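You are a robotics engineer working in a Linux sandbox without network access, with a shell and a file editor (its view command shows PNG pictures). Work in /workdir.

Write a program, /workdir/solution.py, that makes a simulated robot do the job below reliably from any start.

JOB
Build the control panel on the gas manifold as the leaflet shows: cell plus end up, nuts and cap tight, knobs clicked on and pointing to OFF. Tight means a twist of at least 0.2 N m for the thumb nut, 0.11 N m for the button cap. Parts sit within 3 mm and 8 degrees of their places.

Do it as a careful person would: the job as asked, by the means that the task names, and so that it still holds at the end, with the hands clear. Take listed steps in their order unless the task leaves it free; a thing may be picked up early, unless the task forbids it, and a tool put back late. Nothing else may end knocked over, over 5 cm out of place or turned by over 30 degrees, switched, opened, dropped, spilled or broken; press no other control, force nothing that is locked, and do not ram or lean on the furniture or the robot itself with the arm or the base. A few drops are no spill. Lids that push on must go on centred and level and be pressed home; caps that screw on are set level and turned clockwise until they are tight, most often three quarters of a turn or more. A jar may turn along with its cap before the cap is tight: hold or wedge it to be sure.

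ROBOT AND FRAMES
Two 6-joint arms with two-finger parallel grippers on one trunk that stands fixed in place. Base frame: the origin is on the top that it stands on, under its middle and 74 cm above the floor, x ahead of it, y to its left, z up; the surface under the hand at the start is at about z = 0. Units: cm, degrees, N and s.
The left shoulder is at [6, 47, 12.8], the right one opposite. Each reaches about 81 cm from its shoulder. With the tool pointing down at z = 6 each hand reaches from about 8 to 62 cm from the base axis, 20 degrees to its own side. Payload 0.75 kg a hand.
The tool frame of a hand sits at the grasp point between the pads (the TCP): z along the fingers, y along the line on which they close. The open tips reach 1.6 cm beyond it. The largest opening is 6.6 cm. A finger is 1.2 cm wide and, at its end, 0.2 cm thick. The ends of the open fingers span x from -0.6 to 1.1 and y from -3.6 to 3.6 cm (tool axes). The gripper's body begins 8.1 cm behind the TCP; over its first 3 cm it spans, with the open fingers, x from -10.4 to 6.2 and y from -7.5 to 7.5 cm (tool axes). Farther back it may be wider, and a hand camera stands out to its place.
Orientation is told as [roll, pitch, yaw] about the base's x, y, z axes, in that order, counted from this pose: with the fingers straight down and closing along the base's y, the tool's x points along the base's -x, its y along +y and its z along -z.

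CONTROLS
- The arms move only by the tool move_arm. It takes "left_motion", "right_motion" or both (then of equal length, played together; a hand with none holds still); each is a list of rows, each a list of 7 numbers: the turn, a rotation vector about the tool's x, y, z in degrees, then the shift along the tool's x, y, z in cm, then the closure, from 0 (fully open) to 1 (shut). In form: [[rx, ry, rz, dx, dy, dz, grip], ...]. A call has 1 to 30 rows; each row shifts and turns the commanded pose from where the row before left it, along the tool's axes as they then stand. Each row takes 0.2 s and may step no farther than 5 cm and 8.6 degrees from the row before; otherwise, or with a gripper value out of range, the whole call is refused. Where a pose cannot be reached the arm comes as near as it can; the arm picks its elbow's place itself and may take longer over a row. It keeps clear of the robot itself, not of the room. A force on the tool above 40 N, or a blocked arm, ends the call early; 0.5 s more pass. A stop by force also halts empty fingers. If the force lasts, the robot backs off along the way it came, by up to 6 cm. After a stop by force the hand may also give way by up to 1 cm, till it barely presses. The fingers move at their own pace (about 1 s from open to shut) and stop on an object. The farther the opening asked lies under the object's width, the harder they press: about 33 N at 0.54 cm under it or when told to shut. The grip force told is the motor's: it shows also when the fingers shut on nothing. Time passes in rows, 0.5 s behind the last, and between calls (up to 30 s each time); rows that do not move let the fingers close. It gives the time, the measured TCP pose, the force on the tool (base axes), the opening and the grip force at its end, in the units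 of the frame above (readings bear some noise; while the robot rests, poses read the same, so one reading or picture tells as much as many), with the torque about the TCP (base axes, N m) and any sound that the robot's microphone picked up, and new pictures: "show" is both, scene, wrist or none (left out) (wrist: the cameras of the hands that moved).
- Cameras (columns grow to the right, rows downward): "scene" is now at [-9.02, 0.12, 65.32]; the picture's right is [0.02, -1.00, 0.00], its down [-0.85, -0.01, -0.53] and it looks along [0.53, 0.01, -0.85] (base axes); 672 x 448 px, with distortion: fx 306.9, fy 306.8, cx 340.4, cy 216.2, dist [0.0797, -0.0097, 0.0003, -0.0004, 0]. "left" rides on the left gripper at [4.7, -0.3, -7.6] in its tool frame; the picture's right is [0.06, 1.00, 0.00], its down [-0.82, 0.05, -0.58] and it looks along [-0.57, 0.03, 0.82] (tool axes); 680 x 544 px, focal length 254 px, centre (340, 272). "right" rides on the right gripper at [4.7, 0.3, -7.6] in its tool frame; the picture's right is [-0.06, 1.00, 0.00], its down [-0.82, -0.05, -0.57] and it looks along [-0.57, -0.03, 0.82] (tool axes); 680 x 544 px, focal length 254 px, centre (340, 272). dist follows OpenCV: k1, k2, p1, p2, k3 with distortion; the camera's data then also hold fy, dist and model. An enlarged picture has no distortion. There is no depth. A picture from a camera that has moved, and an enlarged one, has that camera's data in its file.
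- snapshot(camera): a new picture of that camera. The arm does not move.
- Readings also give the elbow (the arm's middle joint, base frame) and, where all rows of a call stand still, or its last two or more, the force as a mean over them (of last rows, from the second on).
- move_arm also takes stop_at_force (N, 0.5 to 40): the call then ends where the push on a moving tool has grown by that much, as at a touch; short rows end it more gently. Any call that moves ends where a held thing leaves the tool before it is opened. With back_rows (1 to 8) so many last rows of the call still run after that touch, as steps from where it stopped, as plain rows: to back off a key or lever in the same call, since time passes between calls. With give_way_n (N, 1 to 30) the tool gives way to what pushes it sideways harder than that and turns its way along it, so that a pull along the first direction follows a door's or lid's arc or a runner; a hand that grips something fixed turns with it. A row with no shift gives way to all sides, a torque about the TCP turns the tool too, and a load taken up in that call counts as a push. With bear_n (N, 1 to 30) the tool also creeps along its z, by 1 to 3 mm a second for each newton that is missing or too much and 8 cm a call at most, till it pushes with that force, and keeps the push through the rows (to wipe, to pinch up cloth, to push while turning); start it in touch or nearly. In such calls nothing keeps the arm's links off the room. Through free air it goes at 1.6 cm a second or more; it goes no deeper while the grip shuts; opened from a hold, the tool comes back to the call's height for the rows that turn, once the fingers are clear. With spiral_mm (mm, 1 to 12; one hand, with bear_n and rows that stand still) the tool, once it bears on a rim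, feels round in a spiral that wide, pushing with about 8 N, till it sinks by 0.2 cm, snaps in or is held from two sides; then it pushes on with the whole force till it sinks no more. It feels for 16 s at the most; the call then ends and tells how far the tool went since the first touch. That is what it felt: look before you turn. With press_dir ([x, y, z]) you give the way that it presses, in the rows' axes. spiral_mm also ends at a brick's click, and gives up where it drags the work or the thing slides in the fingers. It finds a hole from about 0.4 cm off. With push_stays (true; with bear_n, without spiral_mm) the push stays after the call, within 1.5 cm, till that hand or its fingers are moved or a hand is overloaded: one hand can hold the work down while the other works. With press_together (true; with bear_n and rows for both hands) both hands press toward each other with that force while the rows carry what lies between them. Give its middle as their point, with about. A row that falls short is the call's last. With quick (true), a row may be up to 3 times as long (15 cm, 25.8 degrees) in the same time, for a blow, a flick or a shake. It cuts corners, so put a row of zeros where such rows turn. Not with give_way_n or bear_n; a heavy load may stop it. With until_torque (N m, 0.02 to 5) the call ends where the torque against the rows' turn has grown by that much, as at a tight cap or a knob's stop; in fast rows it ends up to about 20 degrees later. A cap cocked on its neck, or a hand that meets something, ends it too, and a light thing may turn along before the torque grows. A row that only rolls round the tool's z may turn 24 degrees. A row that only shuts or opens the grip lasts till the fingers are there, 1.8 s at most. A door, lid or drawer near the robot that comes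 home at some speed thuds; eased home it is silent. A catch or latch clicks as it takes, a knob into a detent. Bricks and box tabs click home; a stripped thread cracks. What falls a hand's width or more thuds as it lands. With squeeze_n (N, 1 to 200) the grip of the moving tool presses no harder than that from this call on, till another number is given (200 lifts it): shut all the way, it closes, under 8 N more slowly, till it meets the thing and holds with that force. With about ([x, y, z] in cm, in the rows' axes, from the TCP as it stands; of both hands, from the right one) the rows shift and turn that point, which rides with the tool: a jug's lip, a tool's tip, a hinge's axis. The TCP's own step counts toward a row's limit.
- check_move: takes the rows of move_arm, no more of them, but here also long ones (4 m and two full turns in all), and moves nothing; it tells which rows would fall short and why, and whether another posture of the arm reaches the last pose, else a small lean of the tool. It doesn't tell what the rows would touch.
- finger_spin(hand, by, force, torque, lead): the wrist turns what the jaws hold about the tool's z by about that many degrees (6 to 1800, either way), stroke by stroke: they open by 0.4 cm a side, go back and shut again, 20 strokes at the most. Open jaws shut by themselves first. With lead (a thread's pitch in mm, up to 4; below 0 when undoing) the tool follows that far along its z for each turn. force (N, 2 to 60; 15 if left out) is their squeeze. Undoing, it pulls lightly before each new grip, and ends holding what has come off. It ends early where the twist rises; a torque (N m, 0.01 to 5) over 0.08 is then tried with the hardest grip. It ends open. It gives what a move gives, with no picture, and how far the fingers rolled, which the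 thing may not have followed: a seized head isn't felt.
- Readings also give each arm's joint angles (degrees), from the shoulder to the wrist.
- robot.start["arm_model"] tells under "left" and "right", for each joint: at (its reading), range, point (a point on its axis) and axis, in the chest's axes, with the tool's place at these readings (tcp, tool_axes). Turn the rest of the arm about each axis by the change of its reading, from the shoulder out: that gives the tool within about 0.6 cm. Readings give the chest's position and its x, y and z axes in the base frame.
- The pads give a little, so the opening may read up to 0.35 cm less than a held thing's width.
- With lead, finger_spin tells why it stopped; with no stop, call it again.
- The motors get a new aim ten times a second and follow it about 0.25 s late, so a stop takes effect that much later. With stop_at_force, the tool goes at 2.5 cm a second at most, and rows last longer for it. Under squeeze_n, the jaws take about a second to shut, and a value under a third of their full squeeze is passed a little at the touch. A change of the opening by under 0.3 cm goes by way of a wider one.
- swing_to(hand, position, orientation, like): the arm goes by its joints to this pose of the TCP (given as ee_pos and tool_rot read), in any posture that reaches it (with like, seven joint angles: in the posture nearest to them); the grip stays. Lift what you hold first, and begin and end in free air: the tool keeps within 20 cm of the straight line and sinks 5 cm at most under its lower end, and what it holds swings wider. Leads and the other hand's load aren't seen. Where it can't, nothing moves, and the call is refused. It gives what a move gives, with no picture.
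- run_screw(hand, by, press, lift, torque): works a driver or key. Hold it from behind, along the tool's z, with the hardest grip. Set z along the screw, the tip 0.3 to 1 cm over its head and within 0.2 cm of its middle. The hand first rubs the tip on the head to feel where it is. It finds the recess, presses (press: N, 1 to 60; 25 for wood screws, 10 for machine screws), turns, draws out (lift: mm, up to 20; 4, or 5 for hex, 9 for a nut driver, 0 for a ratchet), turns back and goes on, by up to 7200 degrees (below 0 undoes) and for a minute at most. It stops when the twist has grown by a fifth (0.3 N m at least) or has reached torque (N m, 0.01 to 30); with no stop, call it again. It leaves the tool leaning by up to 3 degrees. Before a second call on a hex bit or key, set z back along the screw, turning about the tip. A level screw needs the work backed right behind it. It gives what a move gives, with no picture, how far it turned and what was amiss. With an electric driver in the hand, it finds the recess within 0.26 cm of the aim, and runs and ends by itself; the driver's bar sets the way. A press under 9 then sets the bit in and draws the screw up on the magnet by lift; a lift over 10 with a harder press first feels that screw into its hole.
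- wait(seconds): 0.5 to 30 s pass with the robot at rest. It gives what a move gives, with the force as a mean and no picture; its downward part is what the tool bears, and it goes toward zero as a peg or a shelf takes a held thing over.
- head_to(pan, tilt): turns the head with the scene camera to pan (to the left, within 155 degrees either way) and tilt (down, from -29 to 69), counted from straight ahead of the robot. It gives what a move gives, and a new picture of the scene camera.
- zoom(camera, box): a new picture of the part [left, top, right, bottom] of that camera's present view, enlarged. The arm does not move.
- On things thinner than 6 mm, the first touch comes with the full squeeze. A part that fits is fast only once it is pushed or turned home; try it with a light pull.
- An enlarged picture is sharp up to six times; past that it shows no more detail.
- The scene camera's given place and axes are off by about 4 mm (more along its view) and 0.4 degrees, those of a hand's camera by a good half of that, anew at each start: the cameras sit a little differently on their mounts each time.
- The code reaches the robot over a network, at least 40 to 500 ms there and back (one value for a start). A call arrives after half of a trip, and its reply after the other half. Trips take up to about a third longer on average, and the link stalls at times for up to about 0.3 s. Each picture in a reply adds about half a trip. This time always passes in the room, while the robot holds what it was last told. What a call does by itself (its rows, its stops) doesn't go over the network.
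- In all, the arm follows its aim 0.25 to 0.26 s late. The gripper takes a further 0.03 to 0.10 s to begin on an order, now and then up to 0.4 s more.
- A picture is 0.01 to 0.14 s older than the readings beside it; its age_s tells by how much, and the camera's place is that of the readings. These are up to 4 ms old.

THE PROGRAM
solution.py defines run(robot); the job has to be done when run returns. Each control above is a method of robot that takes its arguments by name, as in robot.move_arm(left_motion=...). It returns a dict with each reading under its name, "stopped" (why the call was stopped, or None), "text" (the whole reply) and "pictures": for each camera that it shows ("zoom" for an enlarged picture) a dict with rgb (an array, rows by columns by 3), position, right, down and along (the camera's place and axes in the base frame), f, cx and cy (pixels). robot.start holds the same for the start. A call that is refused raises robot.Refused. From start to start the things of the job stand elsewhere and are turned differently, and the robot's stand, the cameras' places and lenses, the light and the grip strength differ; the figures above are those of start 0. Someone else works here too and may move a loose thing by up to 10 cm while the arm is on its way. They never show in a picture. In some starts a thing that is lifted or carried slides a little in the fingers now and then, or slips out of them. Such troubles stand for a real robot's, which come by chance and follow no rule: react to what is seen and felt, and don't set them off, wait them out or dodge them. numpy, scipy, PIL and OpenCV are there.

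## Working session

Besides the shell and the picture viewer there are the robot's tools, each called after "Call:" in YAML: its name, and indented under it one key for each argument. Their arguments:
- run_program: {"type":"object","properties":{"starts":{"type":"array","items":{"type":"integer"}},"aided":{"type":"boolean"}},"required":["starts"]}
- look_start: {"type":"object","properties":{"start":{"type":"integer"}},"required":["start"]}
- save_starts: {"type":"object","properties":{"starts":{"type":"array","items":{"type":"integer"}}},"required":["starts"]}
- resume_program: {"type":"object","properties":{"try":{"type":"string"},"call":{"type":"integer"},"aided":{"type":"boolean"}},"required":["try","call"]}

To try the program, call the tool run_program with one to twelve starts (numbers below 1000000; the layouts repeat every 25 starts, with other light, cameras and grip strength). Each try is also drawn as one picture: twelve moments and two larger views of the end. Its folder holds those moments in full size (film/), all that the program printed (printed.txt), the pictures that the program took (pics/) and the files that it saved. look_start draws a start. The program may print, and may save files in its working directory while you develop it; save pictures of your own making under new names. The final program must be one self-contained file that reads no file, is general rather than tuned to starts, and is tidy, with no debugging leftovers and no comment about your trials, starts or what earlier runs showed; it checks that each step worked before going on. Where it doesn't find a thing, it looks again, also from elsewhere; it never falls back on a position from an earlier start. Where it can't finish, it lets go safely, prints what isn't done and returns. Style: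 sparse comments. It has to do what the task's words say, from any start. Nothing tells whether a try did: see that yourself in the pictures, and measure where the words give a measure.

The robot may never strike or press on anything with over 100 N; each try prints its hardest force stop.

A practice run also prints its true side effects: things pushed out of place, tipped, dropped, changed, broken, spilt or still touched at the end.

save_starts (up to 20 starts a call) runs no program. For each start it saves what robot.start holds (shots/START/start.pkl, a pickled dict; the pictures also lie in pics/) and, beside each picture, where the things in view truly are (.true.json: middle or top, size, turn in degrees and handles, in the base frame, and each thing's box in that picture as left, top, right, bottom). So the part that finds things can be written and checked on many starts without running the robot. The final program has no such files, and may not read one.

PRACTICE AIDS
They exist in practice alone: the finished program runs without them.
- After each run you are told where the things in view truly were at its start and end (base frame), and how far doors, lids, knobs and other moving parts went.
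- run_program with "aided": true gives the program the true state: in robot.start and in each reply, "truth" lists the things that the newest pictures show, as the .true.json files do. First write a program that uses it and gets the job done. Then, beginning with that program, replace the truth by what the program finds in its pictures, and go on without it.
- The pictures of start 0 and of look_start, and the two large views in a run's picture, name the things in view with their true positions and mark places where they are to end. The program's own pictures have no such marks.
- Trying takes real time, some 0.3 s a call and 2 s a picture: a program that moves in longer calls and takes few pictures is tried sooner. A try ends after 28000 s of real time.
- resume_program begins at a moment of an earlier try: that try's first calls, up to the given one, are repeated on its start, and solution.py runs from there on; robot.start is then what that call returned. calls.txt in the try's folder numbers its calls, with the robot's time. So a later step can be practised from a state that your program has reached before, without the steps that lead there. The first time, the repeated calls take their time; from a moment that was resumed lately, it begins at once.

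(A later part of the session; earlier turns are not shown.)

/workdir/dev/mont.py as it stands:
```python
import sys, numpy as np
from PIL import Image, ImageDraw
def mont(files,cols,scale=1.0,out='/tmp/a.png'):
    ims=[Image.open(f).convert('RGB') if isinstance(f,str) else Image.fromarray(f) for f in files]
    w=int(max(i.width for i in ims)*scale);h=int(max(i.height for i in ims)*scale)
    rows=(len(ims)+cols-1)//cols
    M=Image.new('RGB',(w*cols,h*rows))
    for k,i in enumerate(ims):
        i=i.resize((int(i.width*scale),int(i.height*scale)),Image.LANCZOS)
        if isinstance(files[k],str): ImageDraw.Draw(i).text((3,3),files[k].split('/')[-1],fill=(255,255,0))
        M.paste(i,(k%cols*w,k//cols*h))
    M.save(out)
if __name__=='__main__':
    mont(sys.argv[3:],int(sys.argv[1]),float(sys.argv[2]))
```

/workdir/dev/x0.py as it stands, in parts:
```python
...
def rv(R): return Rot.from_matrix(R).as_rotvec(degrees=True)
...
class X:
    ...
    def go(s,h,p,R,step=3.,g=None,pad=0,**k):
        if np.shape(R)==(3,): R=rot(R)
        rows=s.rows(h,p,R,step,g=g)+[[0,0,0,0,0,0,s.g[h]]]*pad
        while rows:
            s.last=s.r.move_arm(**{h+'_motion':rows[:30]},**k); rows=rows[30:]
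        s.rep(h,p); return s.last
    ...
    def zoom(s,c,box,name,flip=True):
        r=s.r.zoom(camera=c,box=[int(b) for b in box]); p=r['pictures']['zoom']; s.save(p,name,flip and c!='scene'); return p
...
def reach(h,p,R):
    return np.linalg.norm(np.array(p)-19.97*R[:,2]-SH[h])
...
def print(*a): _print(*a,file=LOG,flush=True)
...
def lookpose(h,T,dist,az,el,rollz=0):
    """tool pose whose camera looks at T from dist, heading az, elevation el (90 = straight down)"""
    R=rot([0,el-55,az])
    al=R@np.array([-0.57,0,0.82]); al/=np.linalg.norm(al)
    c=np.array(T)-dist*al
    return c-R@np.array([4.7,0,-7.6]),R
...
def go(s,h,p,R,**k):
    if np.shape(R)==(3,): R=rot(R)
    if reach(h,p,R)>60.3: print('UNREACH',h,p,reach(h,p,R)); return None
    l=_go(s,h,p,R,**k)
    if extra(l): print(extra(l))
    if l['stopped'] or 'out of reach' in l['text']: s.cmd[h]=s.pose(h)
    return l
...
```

Call:
run_program:
  starts: [0]

```text
start 0: the program ran to its end; ended at 51 s after 29 calls; force stops 0; side effects: none; picture: runs/007_start0/film.png
truly, at the start (base frame, cm): panel fascia middle [14.6, -3.3, 0.9], turned -97.0 degrees; gas valve middle [29.7, -10.2, 2.6], turned 29.0 degrees; dial ring middle [48.1, -1.5, 0.6], turned -49.0 degrees; gas valve middle [45.7, -28.6, 2.6], turned -113.0 degrees; dial ring middle [28.7, 38.8, 0.6], turned 140.0 degrees; gas valve middle [48.4, -10.0, 2.6], turned -171.0 degrees; dial ring middle [59.1, 33.2, 0.6], turned -121.0 degrees; gas valve middle [42.1, -38.2, 2.6], turned -78.0 degrees; dial ring middle [17.1, 22.0, 0.6], turned 159.0 degrees; igniter cell middle [52.5, -39.4, 2.5], turned 121.0 degrees; valve knob middle [48.1, 19.9, 1.3], turned -12.0 degrees; valve knob middle [45.3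, 45.2, 1.3], turned -44.0 degrees; valve knob middle [46.7, 33.0, 1.3], turned 67.0 degrees; valve knob middle [35.0, 26.2, 1.3], turned -170.0 degrees; thumb nut middle [48.4, -16.6, 0.9], turned 50.0 degrees; thumb nut middle [30.5, -44.3, 0.9], turned -135.0 degrees
truly, at the end (base frame, cm): panel fascia middle [14.6, -3.3, 0.9], turned -97.0 degrees; gas valve middle [29.7, -10.2, 2.6], turned 29.0 degrees; dial ring middle [48.1, -1.5, 0.6], turned -49.0 degrees; gas valve middle [45.7, -28.6, 2.6], turned -113.0 degrees; dial ring middle [28.7, 38.8, 0.6], turned 140.0 degrees; gas valve middle [48.4, -10.0, 2.6], turned -171.0 degrees; dial ring middle [59.1, 33.2, 0.6], turned -121.0 degrees; gas valve middle [42.1, -38.2, 2.6], turned -78.0 degrees; dial ring middle [17.1, 22.0, 0.6], turned 159.0 degrees; igniter cell middle [52.5, -39.4, 2.5], turned 121.0 degrees; valve knob middle [48.1, 19.9, 1.3], turned -12.0 degrees; valve knob middle [45.3, 45.2, 1.3], turned -44.0 degrees; valve knob middle [46.7, 33.0, 1.3], turned 67.0 degrees; valve knob middle [35.0, 26.2, 1.3], turned -170.0 degrees; thumb nut middle [48.4, -16.6, 0.9], turned 50.0 degrees; thumb nut middle [30.5, -44.3, 0.9], turned -135.0 degrees
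```

```bash
cd /workdir/runs/007_start0; grep -v "^[lr] t" log.txt; python3 ../../dev/mont.py 3 1 $(ls m0.png m1.png m2.png m3.png m6.png m7.png)
```

```text
skip m0 43.870181779287066 [ 33.6  -15.     8.13]
skip m3 42.31166422822932 [26.46 -8.    8.13]
skip m6 43.870181779287066 [33.6  15.    8.13]
skip m9 42.31166422822932 [26.46  8.    8.13]ls: cannot access 'm0.png': No such file or directory
ls: cannot access 'm3.png': No such file or directory
ls: cannot access 'm6.png': No such file or directory
```

View /tmp/a.png

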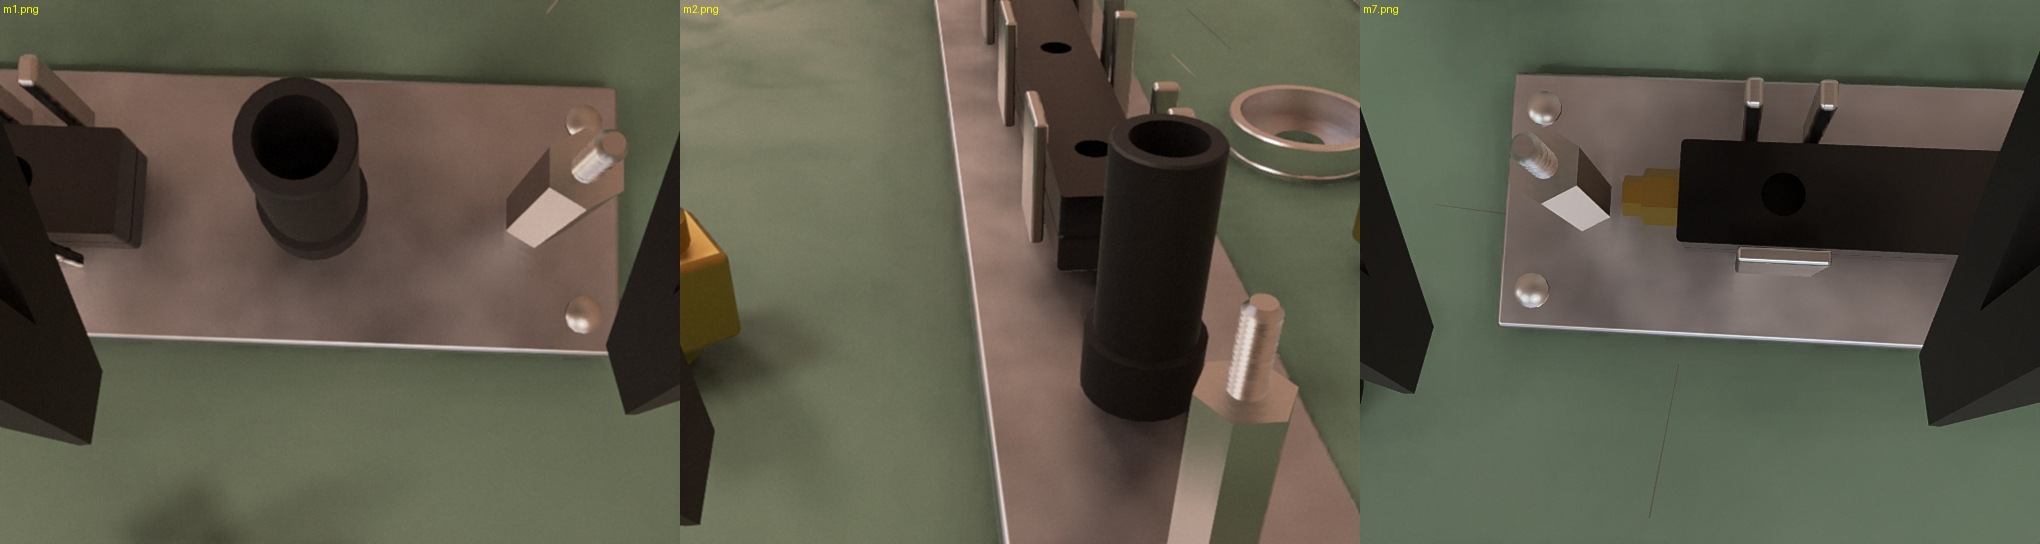

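```bash
cd /workdir/runs/007_start0; python3 ../../dev/mont.py 3 1 s1.png s2.png m5.png m8.png m10.png m11.png
```

```text
(no output)
```

View /tmp/a.png

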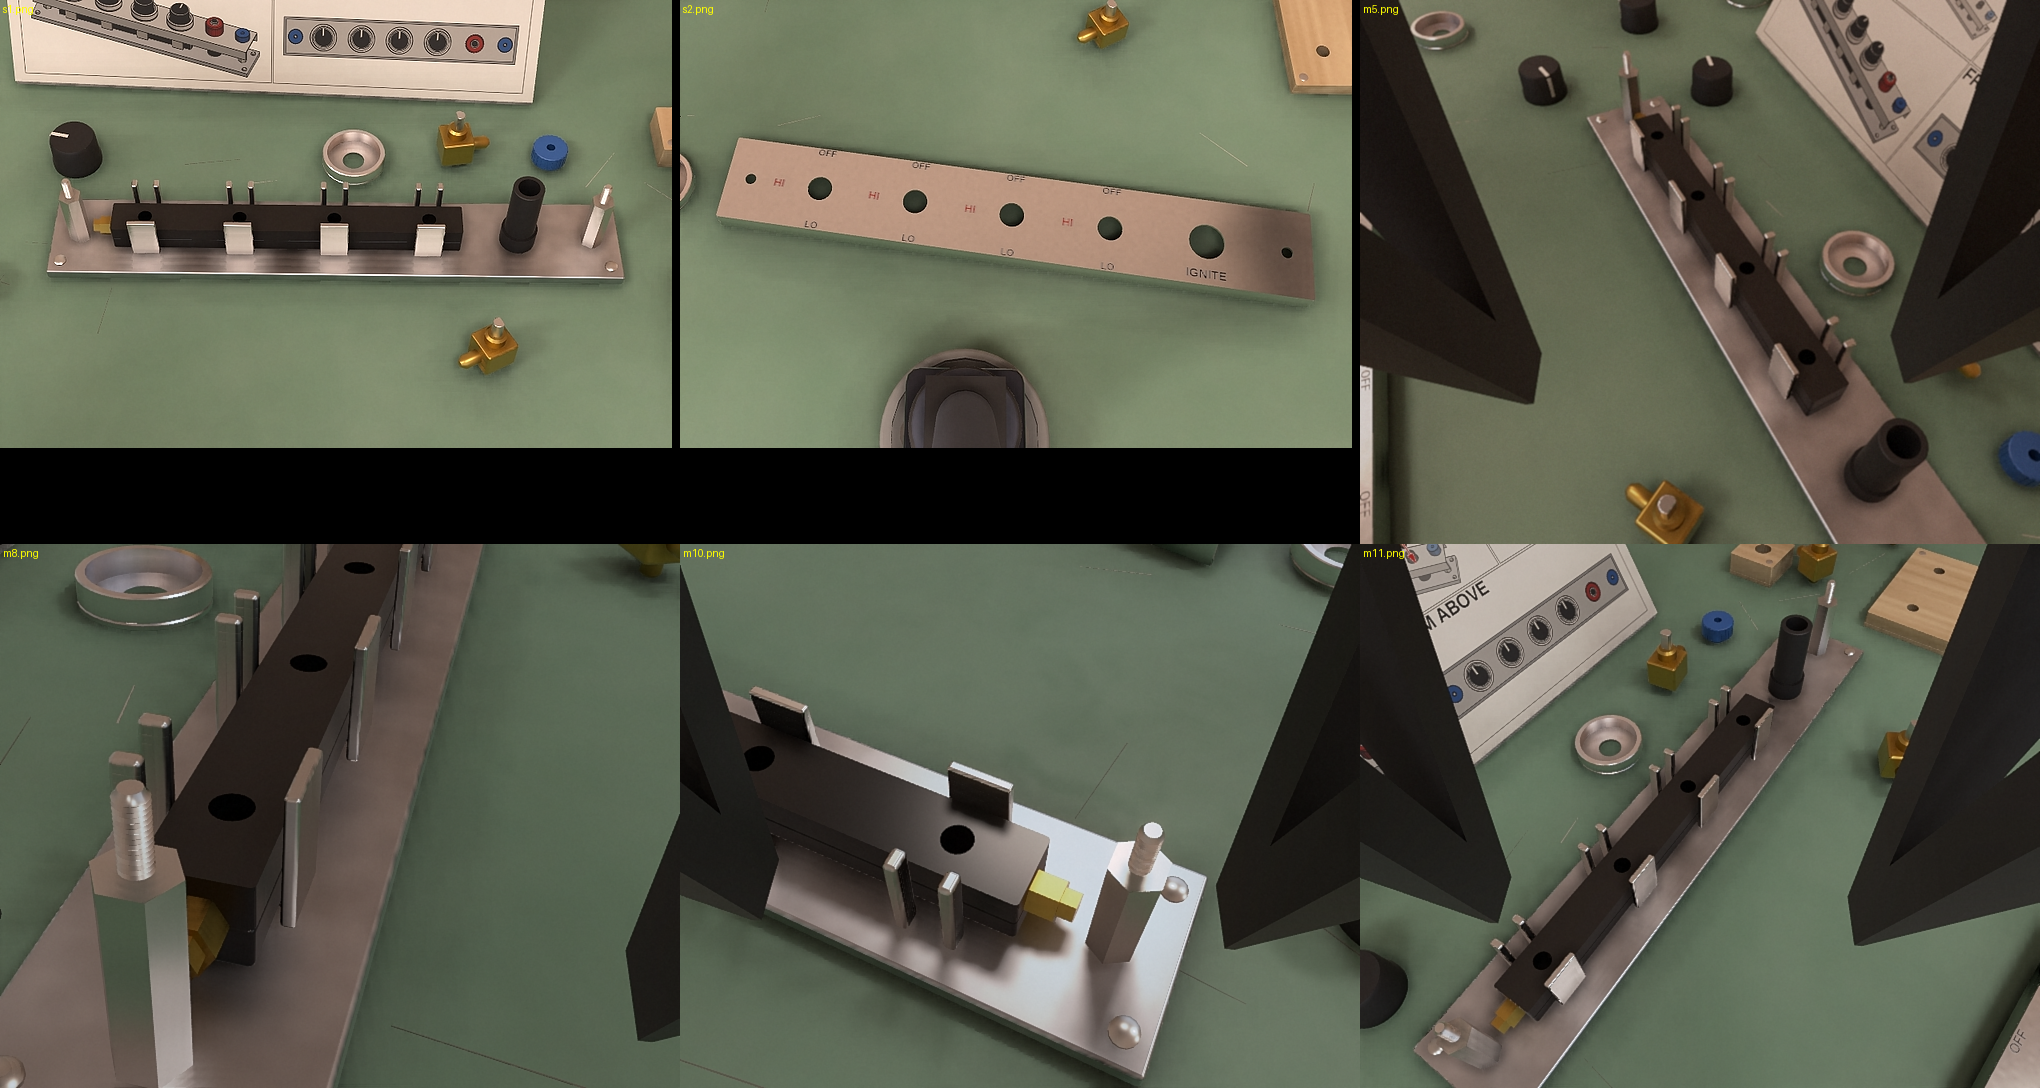

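```bash
cd /workdir/dev; cat > ba0.py <<'EOF'
import pickle,numpy as np,cv2
from scipy.optimize import least_squares
from scipy.spatial.transform import Rotation as Rot
np.set_printoptions(precision=3, suppress=True, linewidth=200)
D='../runs/007_start0/'
H=cv2.getPerspectiveTransform(np.float32([(738,137),(1313,212),(1314,298),(716,216)]),np.float32([(3,20.4),(3,-20.4),(-3,-20.4),(-3,20.4)]))
print(cv2.perspectiveTransform(np.float32([[(750.5,179),(820,188),(915,201),(1011.5,214.5),(1110,228),(1206.5,241.5),(1287,253)]]),H)[0].T)
obs={'s1':((0,0),dict(FL=(48,272),FR=(623,277),BL=(60,200),BR=(615,204),h0=(145,216),h1=(239.5,217),h2=(334,218),h3=(429,219),tube=(529,186),sL=(66,181),sR=(609,187),p0l=(134,183),p0r=(156,183),p1l=(228,184),p1r=(251,184),p2l=(323,185),p2r=(346,185),p3l=(418,186),p3r=(440,186),rFL=(60,260),rFR=(611,266))),
'm11':((1360,544),dict(h0=(1542,960),h1=(1622,864),h2=(1688,786),h3=(1743,720),tube=(1796,624),sR=(1832,583),rFR=(1849,653),FR=(1862,654),BL=(1415,1047))),
'm5':((1360,0),dict(h0=(1657,135),h1=(1697,195),h2=(1746,268),h3=(1807,357),tube=(1903,441),sL=(1626,55),FL=(1587,118),rFL=(1599,120))),
'm10':((680,544),dict(h0=(957,839),h1=(758,758),sL=(1153,829),rFL=(1176,888),rBL=(1124,1031),FL=(1206,877),BL=(1143,1076),p0l=(950,881),p0r=(895,858),t0r=(950,767),t0l=(1011,787),aFL=(1049,838),aBL=(1021,907))),
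'm8':((0,544),dict(h0=(231,806),h1=(308,663),h2=(359,567),sL=(131,790),xL=(135,872),p0l=(125,760),p0r=(154,719),p1l=(229,619),p1r=(246,594),t0l=(293,795),t0r=(314,750),t1l=(361,643),t1r=(374,618),aFL=(258,886))),
'm7':((1360,0),dict(h0=(1783,193),BL=(1518,73),FL=(1500,323),rBL=(1544,107),rFL=(1531,290),p0l=(1754,90),p0r=(1829,93),aBL=(1681,139),aFL=(1677,240),sL=(1524,146),t0l=(1738,255),t0r=(1831,258))),
'm1':((0,0),dict(tube=(295,130),BR=(615,89),FR=(608,352),rBR=(583,121),rFR=(583,314),sR=(614,143),aBR=(120,128),aFR=(117,235),p3r=(28,68))),
'm2':((680,0),dict(h2=(1056,47),h3=(1092,148),tube=(1169,138),sR=(1265,302),xR=(1246,391),aFR=(1059,196),t3l=(1031,94),t3r=(1038,124)))}
names='yl yr W zb zr rw ra rb tx tw tz px py pz ty tubez sl sr sz xz rx ry rz'.split()
x0=[20,-20,3.2,.5,2.5,1.1,16,-9,-1.4,1,4,1.6,.8,4,-12.8,6,18,-18,6.5,5,2.4,19,.7]
Y0,PITCH=13.2,6.6
def pt(n,m):
    s=lambda c:-1 if c in'FRr' else 1
    if n in('FL','FR','BL','BR'): return [s(n[0])*m['W'],m['yl'] if n[1]=='L' else m['yr'],m['zb']]
    if n=='tube': return [0,m['ty'],m['tubez']]
    if n[0]=='h': return [0,Y0-PITCH*int(n[1]),m['zr']]
    if n[0]=='s': return [0,m['sl'] if n[1]=='L' else m['sr'],m['sz']]
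    if n[0]=='x': return [0,m['sl'] if n[1]=='L' else m['sr'],m['xz']]
    if n[0]=='p': return [m['px'],Y0-PITCH*int(n[1])+s(n[2])*m['py'],m['pz']]
    if n[0]=='t': return [m['tx'],Y0-PITCH*int(n[1])+s(n[2])*m['tw'],m['tz']]
    if n[0]=='r': return [s(n[1])*m['rx'],s(n[2])*m['ry'],m['rz']]
    if n[0]=='a': return [s(n[1])*m['rw'],m['ra'] if n[2]=='L' else m['rb'],m['zr']]
cams={k:pickle.load(open(D+k+'.pkl','rb')) for k in obs}
def res(x):
    m=dict(zip(names,x)); o=len(names); out=[[(m['zb']-.6)*100]]
    for i,(k,(off,ps)) in enumerate(obs.items()):
        c=cams[k]; v=x[o+6*i:o+6*i+6]
        R=Rot.from_rotvec(v[:3]).as_matrix()@np.array([c['right'],c['down'],c['along']]).T
        P=(np.array([pt(n,m) for n in ps])+[39,0,0]-c['position']-v[3:])@R
        u=np.array(list(ps.values()))-off
        if k!='s1': u=np.array([679,543])-u
        out.append((P[:,:2]/P[:,2:]*c['f']+[c['cx'],c['cy']]-u).ravel())
    return np.concatenate(out)
r=least_squares(res,np.r_[x0,np.zeros(6*len(obs))],loss='soft_l1')
print({n:round(float(v),2) for n,v in zip(names,r.x)},np.sqrt(np.mean(r.fun**2)))
for k,v in zip(obs,r.x[len(names):].reshape(-1,6)): print(k,np.degrees(v[:3]),v[3:])
EOF
python3 ba0.py
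```

```text
[[ -0.012   0.01   -0.012  -0.054  -0.077  -0.119  -0.17 ]
 [ 18.702  13.687   6.911   0.132  -6.674 -13.239 -18.637]]
{'yl': 19.97, 'yr': -19.96, 'W': 3.18, 'zb': 0.6, 'zr': 2.78, 'rw': 1.15, 'ra': 15.5, 'rb': -8.9, 'tx': -1.48, 'tw': 0.89, 'tz': 3.88, 'px': 1.89, 'py': 0.77, 'pz': 4.07, 'ty': -12.97, 'tubez': 6.22, 'sl': 18.02, 'sr': -18.16, 'sz': 6.4, 'xz': 4.87, 'rx': 2.33, 'ry': 19.21, 'rz': 0.72} 1.1485533879679999
s1 [ 1.085 -0.253  0.584] [ 0.493 -1.535 -2.935]
m11 [1.731 0.319 0.975] [-0.936 -0.245 -0.858]
m5 [ 0.245 -2.353  6.028] [-1.066  0.8   -1.771]
m10 [1.724 1.211 0.426] [-0.987 -0.17  -0.854]
m8 [ 1.164  0.727 -0.335] [-1.176 -0.607 -0.701]
m7 [2.1   0.845 0.109] [-0.958 -0.593 -0.658]
m1 [ 2.815 -1.911  5.257] [-1.597  0.42  -1.611]
m2 [-0.601 -4.115  5.808] [-0.804  1.417 -1.191]
```

```bash
cd /workdir/dev; cat > e1.py <<'EOF'
def run(robot):
    x=X(robot); D=[]
    def rec(h,tag):
        r=robot.snapshot(camera=h)
        D.append((tag,h,x.cmd[h],{k:v for k,v in x.last.items() if k!='pictures'},r['pictures'][h]))
    x.go('left',[20,45,24],[0,0,0]); x.go('right',[20,-45,24],[0,0,0])
    S=robot.snapshot(camera='scene')['pictures']['scene']
    for h,s in(('right',-1),('left',1)):
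        for T,d,az,el in[([38,s*5,3],26,0,55),([38,s*8,3],24,-s*60,55),([38,s*10,3],24,-s*120,60),([38,s*10,3],24,-s*170,55),([38,s*10,3],24,-s*90,80),
                         ([38,s*5,3],26,-s*50,25),([38,s*8,3],22,0,80),([38,s*10,3],24,s*50,55),([38,s*15,3],26,s*100,45),([38,s*5,3],36,0,35),([38,s*10,3],45,-s*80,30),([38,s*5,3],26,0,55)]:
            p,R=lookpose(h,T,d,az,el)
            if reach(h,p,R)>60.0: print('skip',h,T,d,az,el,reach(h,p,R)); continue
            if abs(rv(x.cmd[h][1].T@R)).max()>150: x.go(h,p,[0,0,-s*40])
            x.go(h,p,R,pad=3); rec(h,'cal')
        if h=='right':
            p=np.array([36,-8,13.]); x.go(h,p,[0,0,0],pad=3); rec(h,'step')
            for d in[(.2,0,0),(.2,0,0),(.2,0,0),(-.2,0,0),(-.2,0,0),(-.2,0,0),(-.2,0,0),(0,0,-.5),(0,0,-.5),(0,0,.5),(0,0,.5),(0,0,.5)]:
                p=p+d; x.go(h,p,[0,0,0],pad=3); rec(h,'step')
        x.go(h,[25,s*40,24],[0,0,0])
    if abs(robot.start['left_ee_pos'][0]-33.97)<.05:
        x.go('left',[25,12,25],[0,0,0])
        for g in(0,.5,1):
            x.go('left',[25,12,25],[0,0,0],g=g,pad=6); rec('left','grip')
        x.go('left',[25,12,25],[0,0,0],g=.5,pad=6)
        p,R=lookpose('right',[25,12,27],24,90,0); x.go('right',p,R,pad=3); rec('right','side'); x.zoom('right',[190,130,490,370],'side')
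        x.go('left',[25,12,25],[0,0,-90],g=.5,pad=6); rec('right','side'); x.zoom('right',[190,130,490,370],'side2')
    pickle.dump((S,D),open('D.pkl','wb'))
EOF
cat x0.py e1.py > ../solution.py
```

```text
(no output)
```

Call:
run_program:
  starts: [0,1,3]

```text
start 0: the program ran to its end; ended at 158 s after 89 calls; force stops 0; side effects: none; picture: runs/008_start0/film.png
truly, at the start (base frame, cm): panel fascia middle [14.6, -3.3, 0.9], turned -97.0 degrees; gas valve middle [29.7, -10.2, 2.6], turned 29.0 degrees; dial ring middle [48.1, -1.5, 0.6], turned -49.0 degrees; gas valve middle [45.7, -28.6, 2.6], turned -113.0 degrees; dial ring middle [28.7, 38.8, 0.6], turned 140.0 degrees; gas valve middle [48.4, -10.0, 2.6], turned -171.0 degrees; dial ring middle [59.1, 33.2, 0.6], turned -121.0 degrees; gas valve middle [42.1, -38.2, 2.6], turned -78.0 degrees; dial ring middle [17.1, 22.0, 0.6], turned 159.0 degrees; igniter cell middle [52.5, -39.4, 2.5], turned 121.0 degrees; valve knob middle [48.1, 19.9, 1.3], turned -12.0 degrees; valve knob middle [45.3, 45.2, 1.3], turned -44.0 degrees; valve knob middle [46.7, 33.0, 1.3], turned 67.0 degrees; valve knob middle [35.0, 26.2, 1.3], turned -170.0 degrees; thumb nut middle [48.4, -16.6, 0.9], turned 50.0 degrees; thumb nut middle [30.5, -44.3, 0.9], turned -135.0 degrees
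truly, at the end (base frame, cm): panel fascia middle [14.6, -3.3, 0.9], turned -97.0 degrees; gas valve middle [29.7, -10.2, 2.6], turned 29.0 degrees; dial ring middle [48.1, -1.5, 0.6], turned -49.0 degrees; gas valve middle [45.7, -28.6, 2.6], turned -113.0 degrees; dial ring middle [28.7, 38.8, 0.6], turned 140.0 degrees; gas valve middle [48.4, -10.0, 2.6], turned -171.0 degrees; dial ring middle [59.1, 33.2, 0.6], turned -121.0 degrees; gas valve middle [42.1, -38.2, 2.6], turned -78.0 degrees; dial ring middle [17.1, 22.0, 0.6], turned 159.0 degrees; igniter cell middle [52.5, -39.4, 2.5], turned 121.0 degrees; valve knob middle [48.1, 19.9, 1.3], turned -12.0 degrees; valve knob middle [45.3, 45.2, 1.3], turned -44.0 degrees; valve knob middle [46.7, 33.0, 1.3], turned 67.0 degrees; valve knob middle [35.0, 26.2, 1.3], turned -170.0 degrees; thumb nut middle [48.4, -16.6, 0.9], turned 50.0 degrees; thumb nut middle [30.5, -44.3, 0.9], turned -135.0 degrees

start 1: the program ran to its end; ended at 104 s after 75 calls; force stops 0; side effects: none; picture: runs/008_start1/film.png
truly, at the start (base frame, cm): panel fascia middle [11.2, 14.5, 0.9], turned -84.0 degrees; gas valve middle [45.8, -12.5, 2.6], turned -96.0 degrees; dial ring middle [48.7, 38.7, 0.6], turned -172.0 degrees; gas valve middle [47.4, -37.0, 2.6], turned 30.0 degrees; dial ring middle [41.1, 39.9, 0.6], turned 180.0 degrees; gas valve middle [38.8, 2.8, 2.6], turned 31.0 degrees; dial ring middle [39.2, 48.2, 0.6], turned -28.0 degrees; gas valve middle [22.7, 5.2, 2.6], turned 177.0 degrees; dial ring middle [41.8, 28.7, 0.6], turned 117.0 degrees; igniter cell middle [46.7, 8.9, 2.5], turned 91.0 degrees; valve knob middle [20.5, 13.4, 1.3], turned 55.0 degrees; valve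 knob middle [31.9, 37.2, 1.3], turned 122.0 degrees; valve knob middle [26.2, 48.2, 1.3], turned 118.0 degrees; valve knob middle [59.9, 37.8, 1.3], turned 39.0 degrees; thumb nut middle [13.3, -10.9, 0.9], turned -174.0 degrees; thumb nut middle [51.2, -29.2, 0.9], turned -163.0 degrees
truly, at the end (base frame, cm): panel fascia middle [11.2, 14.5, 0.9], turned -84.0 degrees; gas valve middle [45.8, -12.5, 2.6], turned -96.0 degrees; dial ring middle [48.7, 38.7, 0.6], turned -172.0 degrees; gas valve middle [47.4, -37.0, 2.6], turned 30.0 degrees; dial ring middle [41.1, 39.9, 0.6], turned 180.0 degrees; gas valve middle [38.8, 2.8, 2.6], turned 31.0 degrees; dial ring middle [39.2, 48.2, 0.6], turned -28.0 degrees; gas valve middle [22.7, 5.2, 2.6], turned 177.0 degrees; dial ring middle [41.8, 28.7, 0.6], turned 117.0 degrees; igniter cell middle [46.7, 8.9, 2.5], turned 91.0 degrees; valve knob middle [20.5, 13.4, 1.3], turned 55.0 degrees; valve knob middle [31.9, 37.2, 1.3], turned 122.0 degrees; valve knob middle [26.2, 48.2, 1.3], turned 118.0 degrees; valve knob middle [59.9, 37.8, 1.3], turned 39.0 degrees; thumb nut middle [13.3, -10.9, 0.9], turned -174.0 degrees; thumb nut middle [51.2, -29.2, 0.9], turned -163.0 degrees

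start 3: the program ran to its end; ended at 110 s after 75 calls; force stops 0; side effects: none; picture: runs/008_start3/film.png
truly, at the start (base frame, cm): panel fascia middle [16.7, -7.2, 0.9], turned -89.0 degrees; gas valve middle [7.1, -26.0, 2.6], turned 1.0 degrees; dial ring middle [40.0, 39.4, 0.6], turned 93.0 degrees; gas valve middle [49.6, -44.8, 2.6], turned -11.0 degrees; dial ring middle [26.4, 34.1, 0.6], turned 13.0 degrees; gas valve middle [34.1, -11.8, 2.6], turned 156.0 degrees; dial ring middle [45.5, 17.6, 0.6], turned -80.0 degrees; gas valve middle [29.7, -47.8, 2.6], turned 113.0 degrees; dial ring middle [12.5, 27.4, 0.6], turned 58.0 degrees; igniter cell middle [38.4, -9.0, 2.5], turned -6.0 degrees; valve knob middle [11.9, 19.8, 1.3], turned -45.0 degrees; valve knob middle [17.1, 37.4, 1.3], turned 161.0 degrees; valve knob middle [39.3, 31.0, 1.3], turned -169.0 degrees; valve knob middle [54.3, 26.5, 1.3], turned -3.0 degrees; thumb nut middle [38.6, -4.0, 0.9], turned 12.0 degrees; thumb nut middle [39.6, -16.0, 0.9], turned -115.0 degrees
truly, at the end (base frame, cm): panel fascia middle [16.7, -7.2, 0.9], turned -89.0 degrees; gas valve middle [7.1, -26.0, 2.6], turned 1.0 degrees; dial ring middle [40.0, 39.4, 0.6], turned 93.0 degrees; gas valve middle [49.6, -44.8, 2.6], turned -11.0 degrees; dial ring middle [26.4, 34.1, 0.6], turned 13.0 degrees; gas valve middle [34.1, -11.8, 2.6], turned 156.0 degrees; dial ring middle [45.5, 17.6, 0.6], turned -80.0 degrees; gas valve middle [29.7, -47.8, 2.6], turned 113.0 degrees; dial ring middle [12.5, 27.4, 0.6], turned 58.0 degrees; igniter cell middle [38.4, -9.0, 2.5], turned -6.0 degrees; valve knob middle [11.9, 19.8, 1.3], turned -45.0 degrees; valve knob middle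 [17.1, 37.4, 1.3], turned 161.0 degrees; valve knob middle [39.3, 31.0, 1.3], turned -169.0 degrees; valve knob middle [54.3, 26.5, 1.3], turned -3.0 degrees; thumb nut middle [38.6, -4.0, 0.9], turned 12.0 degrees; thumb nut middle [39.6, -16.0, 0.9], turned -115.0 degrees
```

```bash
cd /workdir/runs/; ls; grep -v "^[lr] t" 008_start0/log.txt; ls -l --time-style=full-iso 0{08,09,10}*/{solution.py,D.pkl}; cd 008_start0;  python3 ../../dev/mont.py 2 1 side.png side2.png
```

```text
002_start0
003_start0
004_start0
005_start0
006_start0
007_start0
008_start0
008_start1
008_start3
skip right [38, -15, 3] 26 -100 45 62.78510790958426
skip left [38, 15, 3] 26 100 45 62.78510790958426
-rw-r--r-- 1 agent agent 45394236 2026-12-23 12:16:02.286150050 +0000 008_start0/D.pkl
-rw-r--r-- 1 agent agent     5303 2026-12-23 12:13:08.139887275 +0000 008_start0/solution.py
-rw-r--r-- 1 agent agent 39833107 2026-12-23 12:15:13.826148006 +0000 008_start1/D.pkl
-rw-r--r-- 1 agent agent     5303 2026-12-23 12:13:08.346805933 +0000 008_start1/solution.py
-rw-r--r-- 1 agent agent 39833130 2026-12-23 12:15:19.638148251 +0000 008_start3/D.pkl
-rw-r--r-- 1 agent agent     5303 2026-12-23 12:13:08.562859488 +0000 008_start3/solution.pyls: cannot access '009*/solution.py': No such file or directory
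ls: cannot access '009*/D.pkl': No such file or directory
ls: cannot access '010*/solution.py': No such file or directory
ls: cannot access '010*/D.pkl': No such file or directory
```

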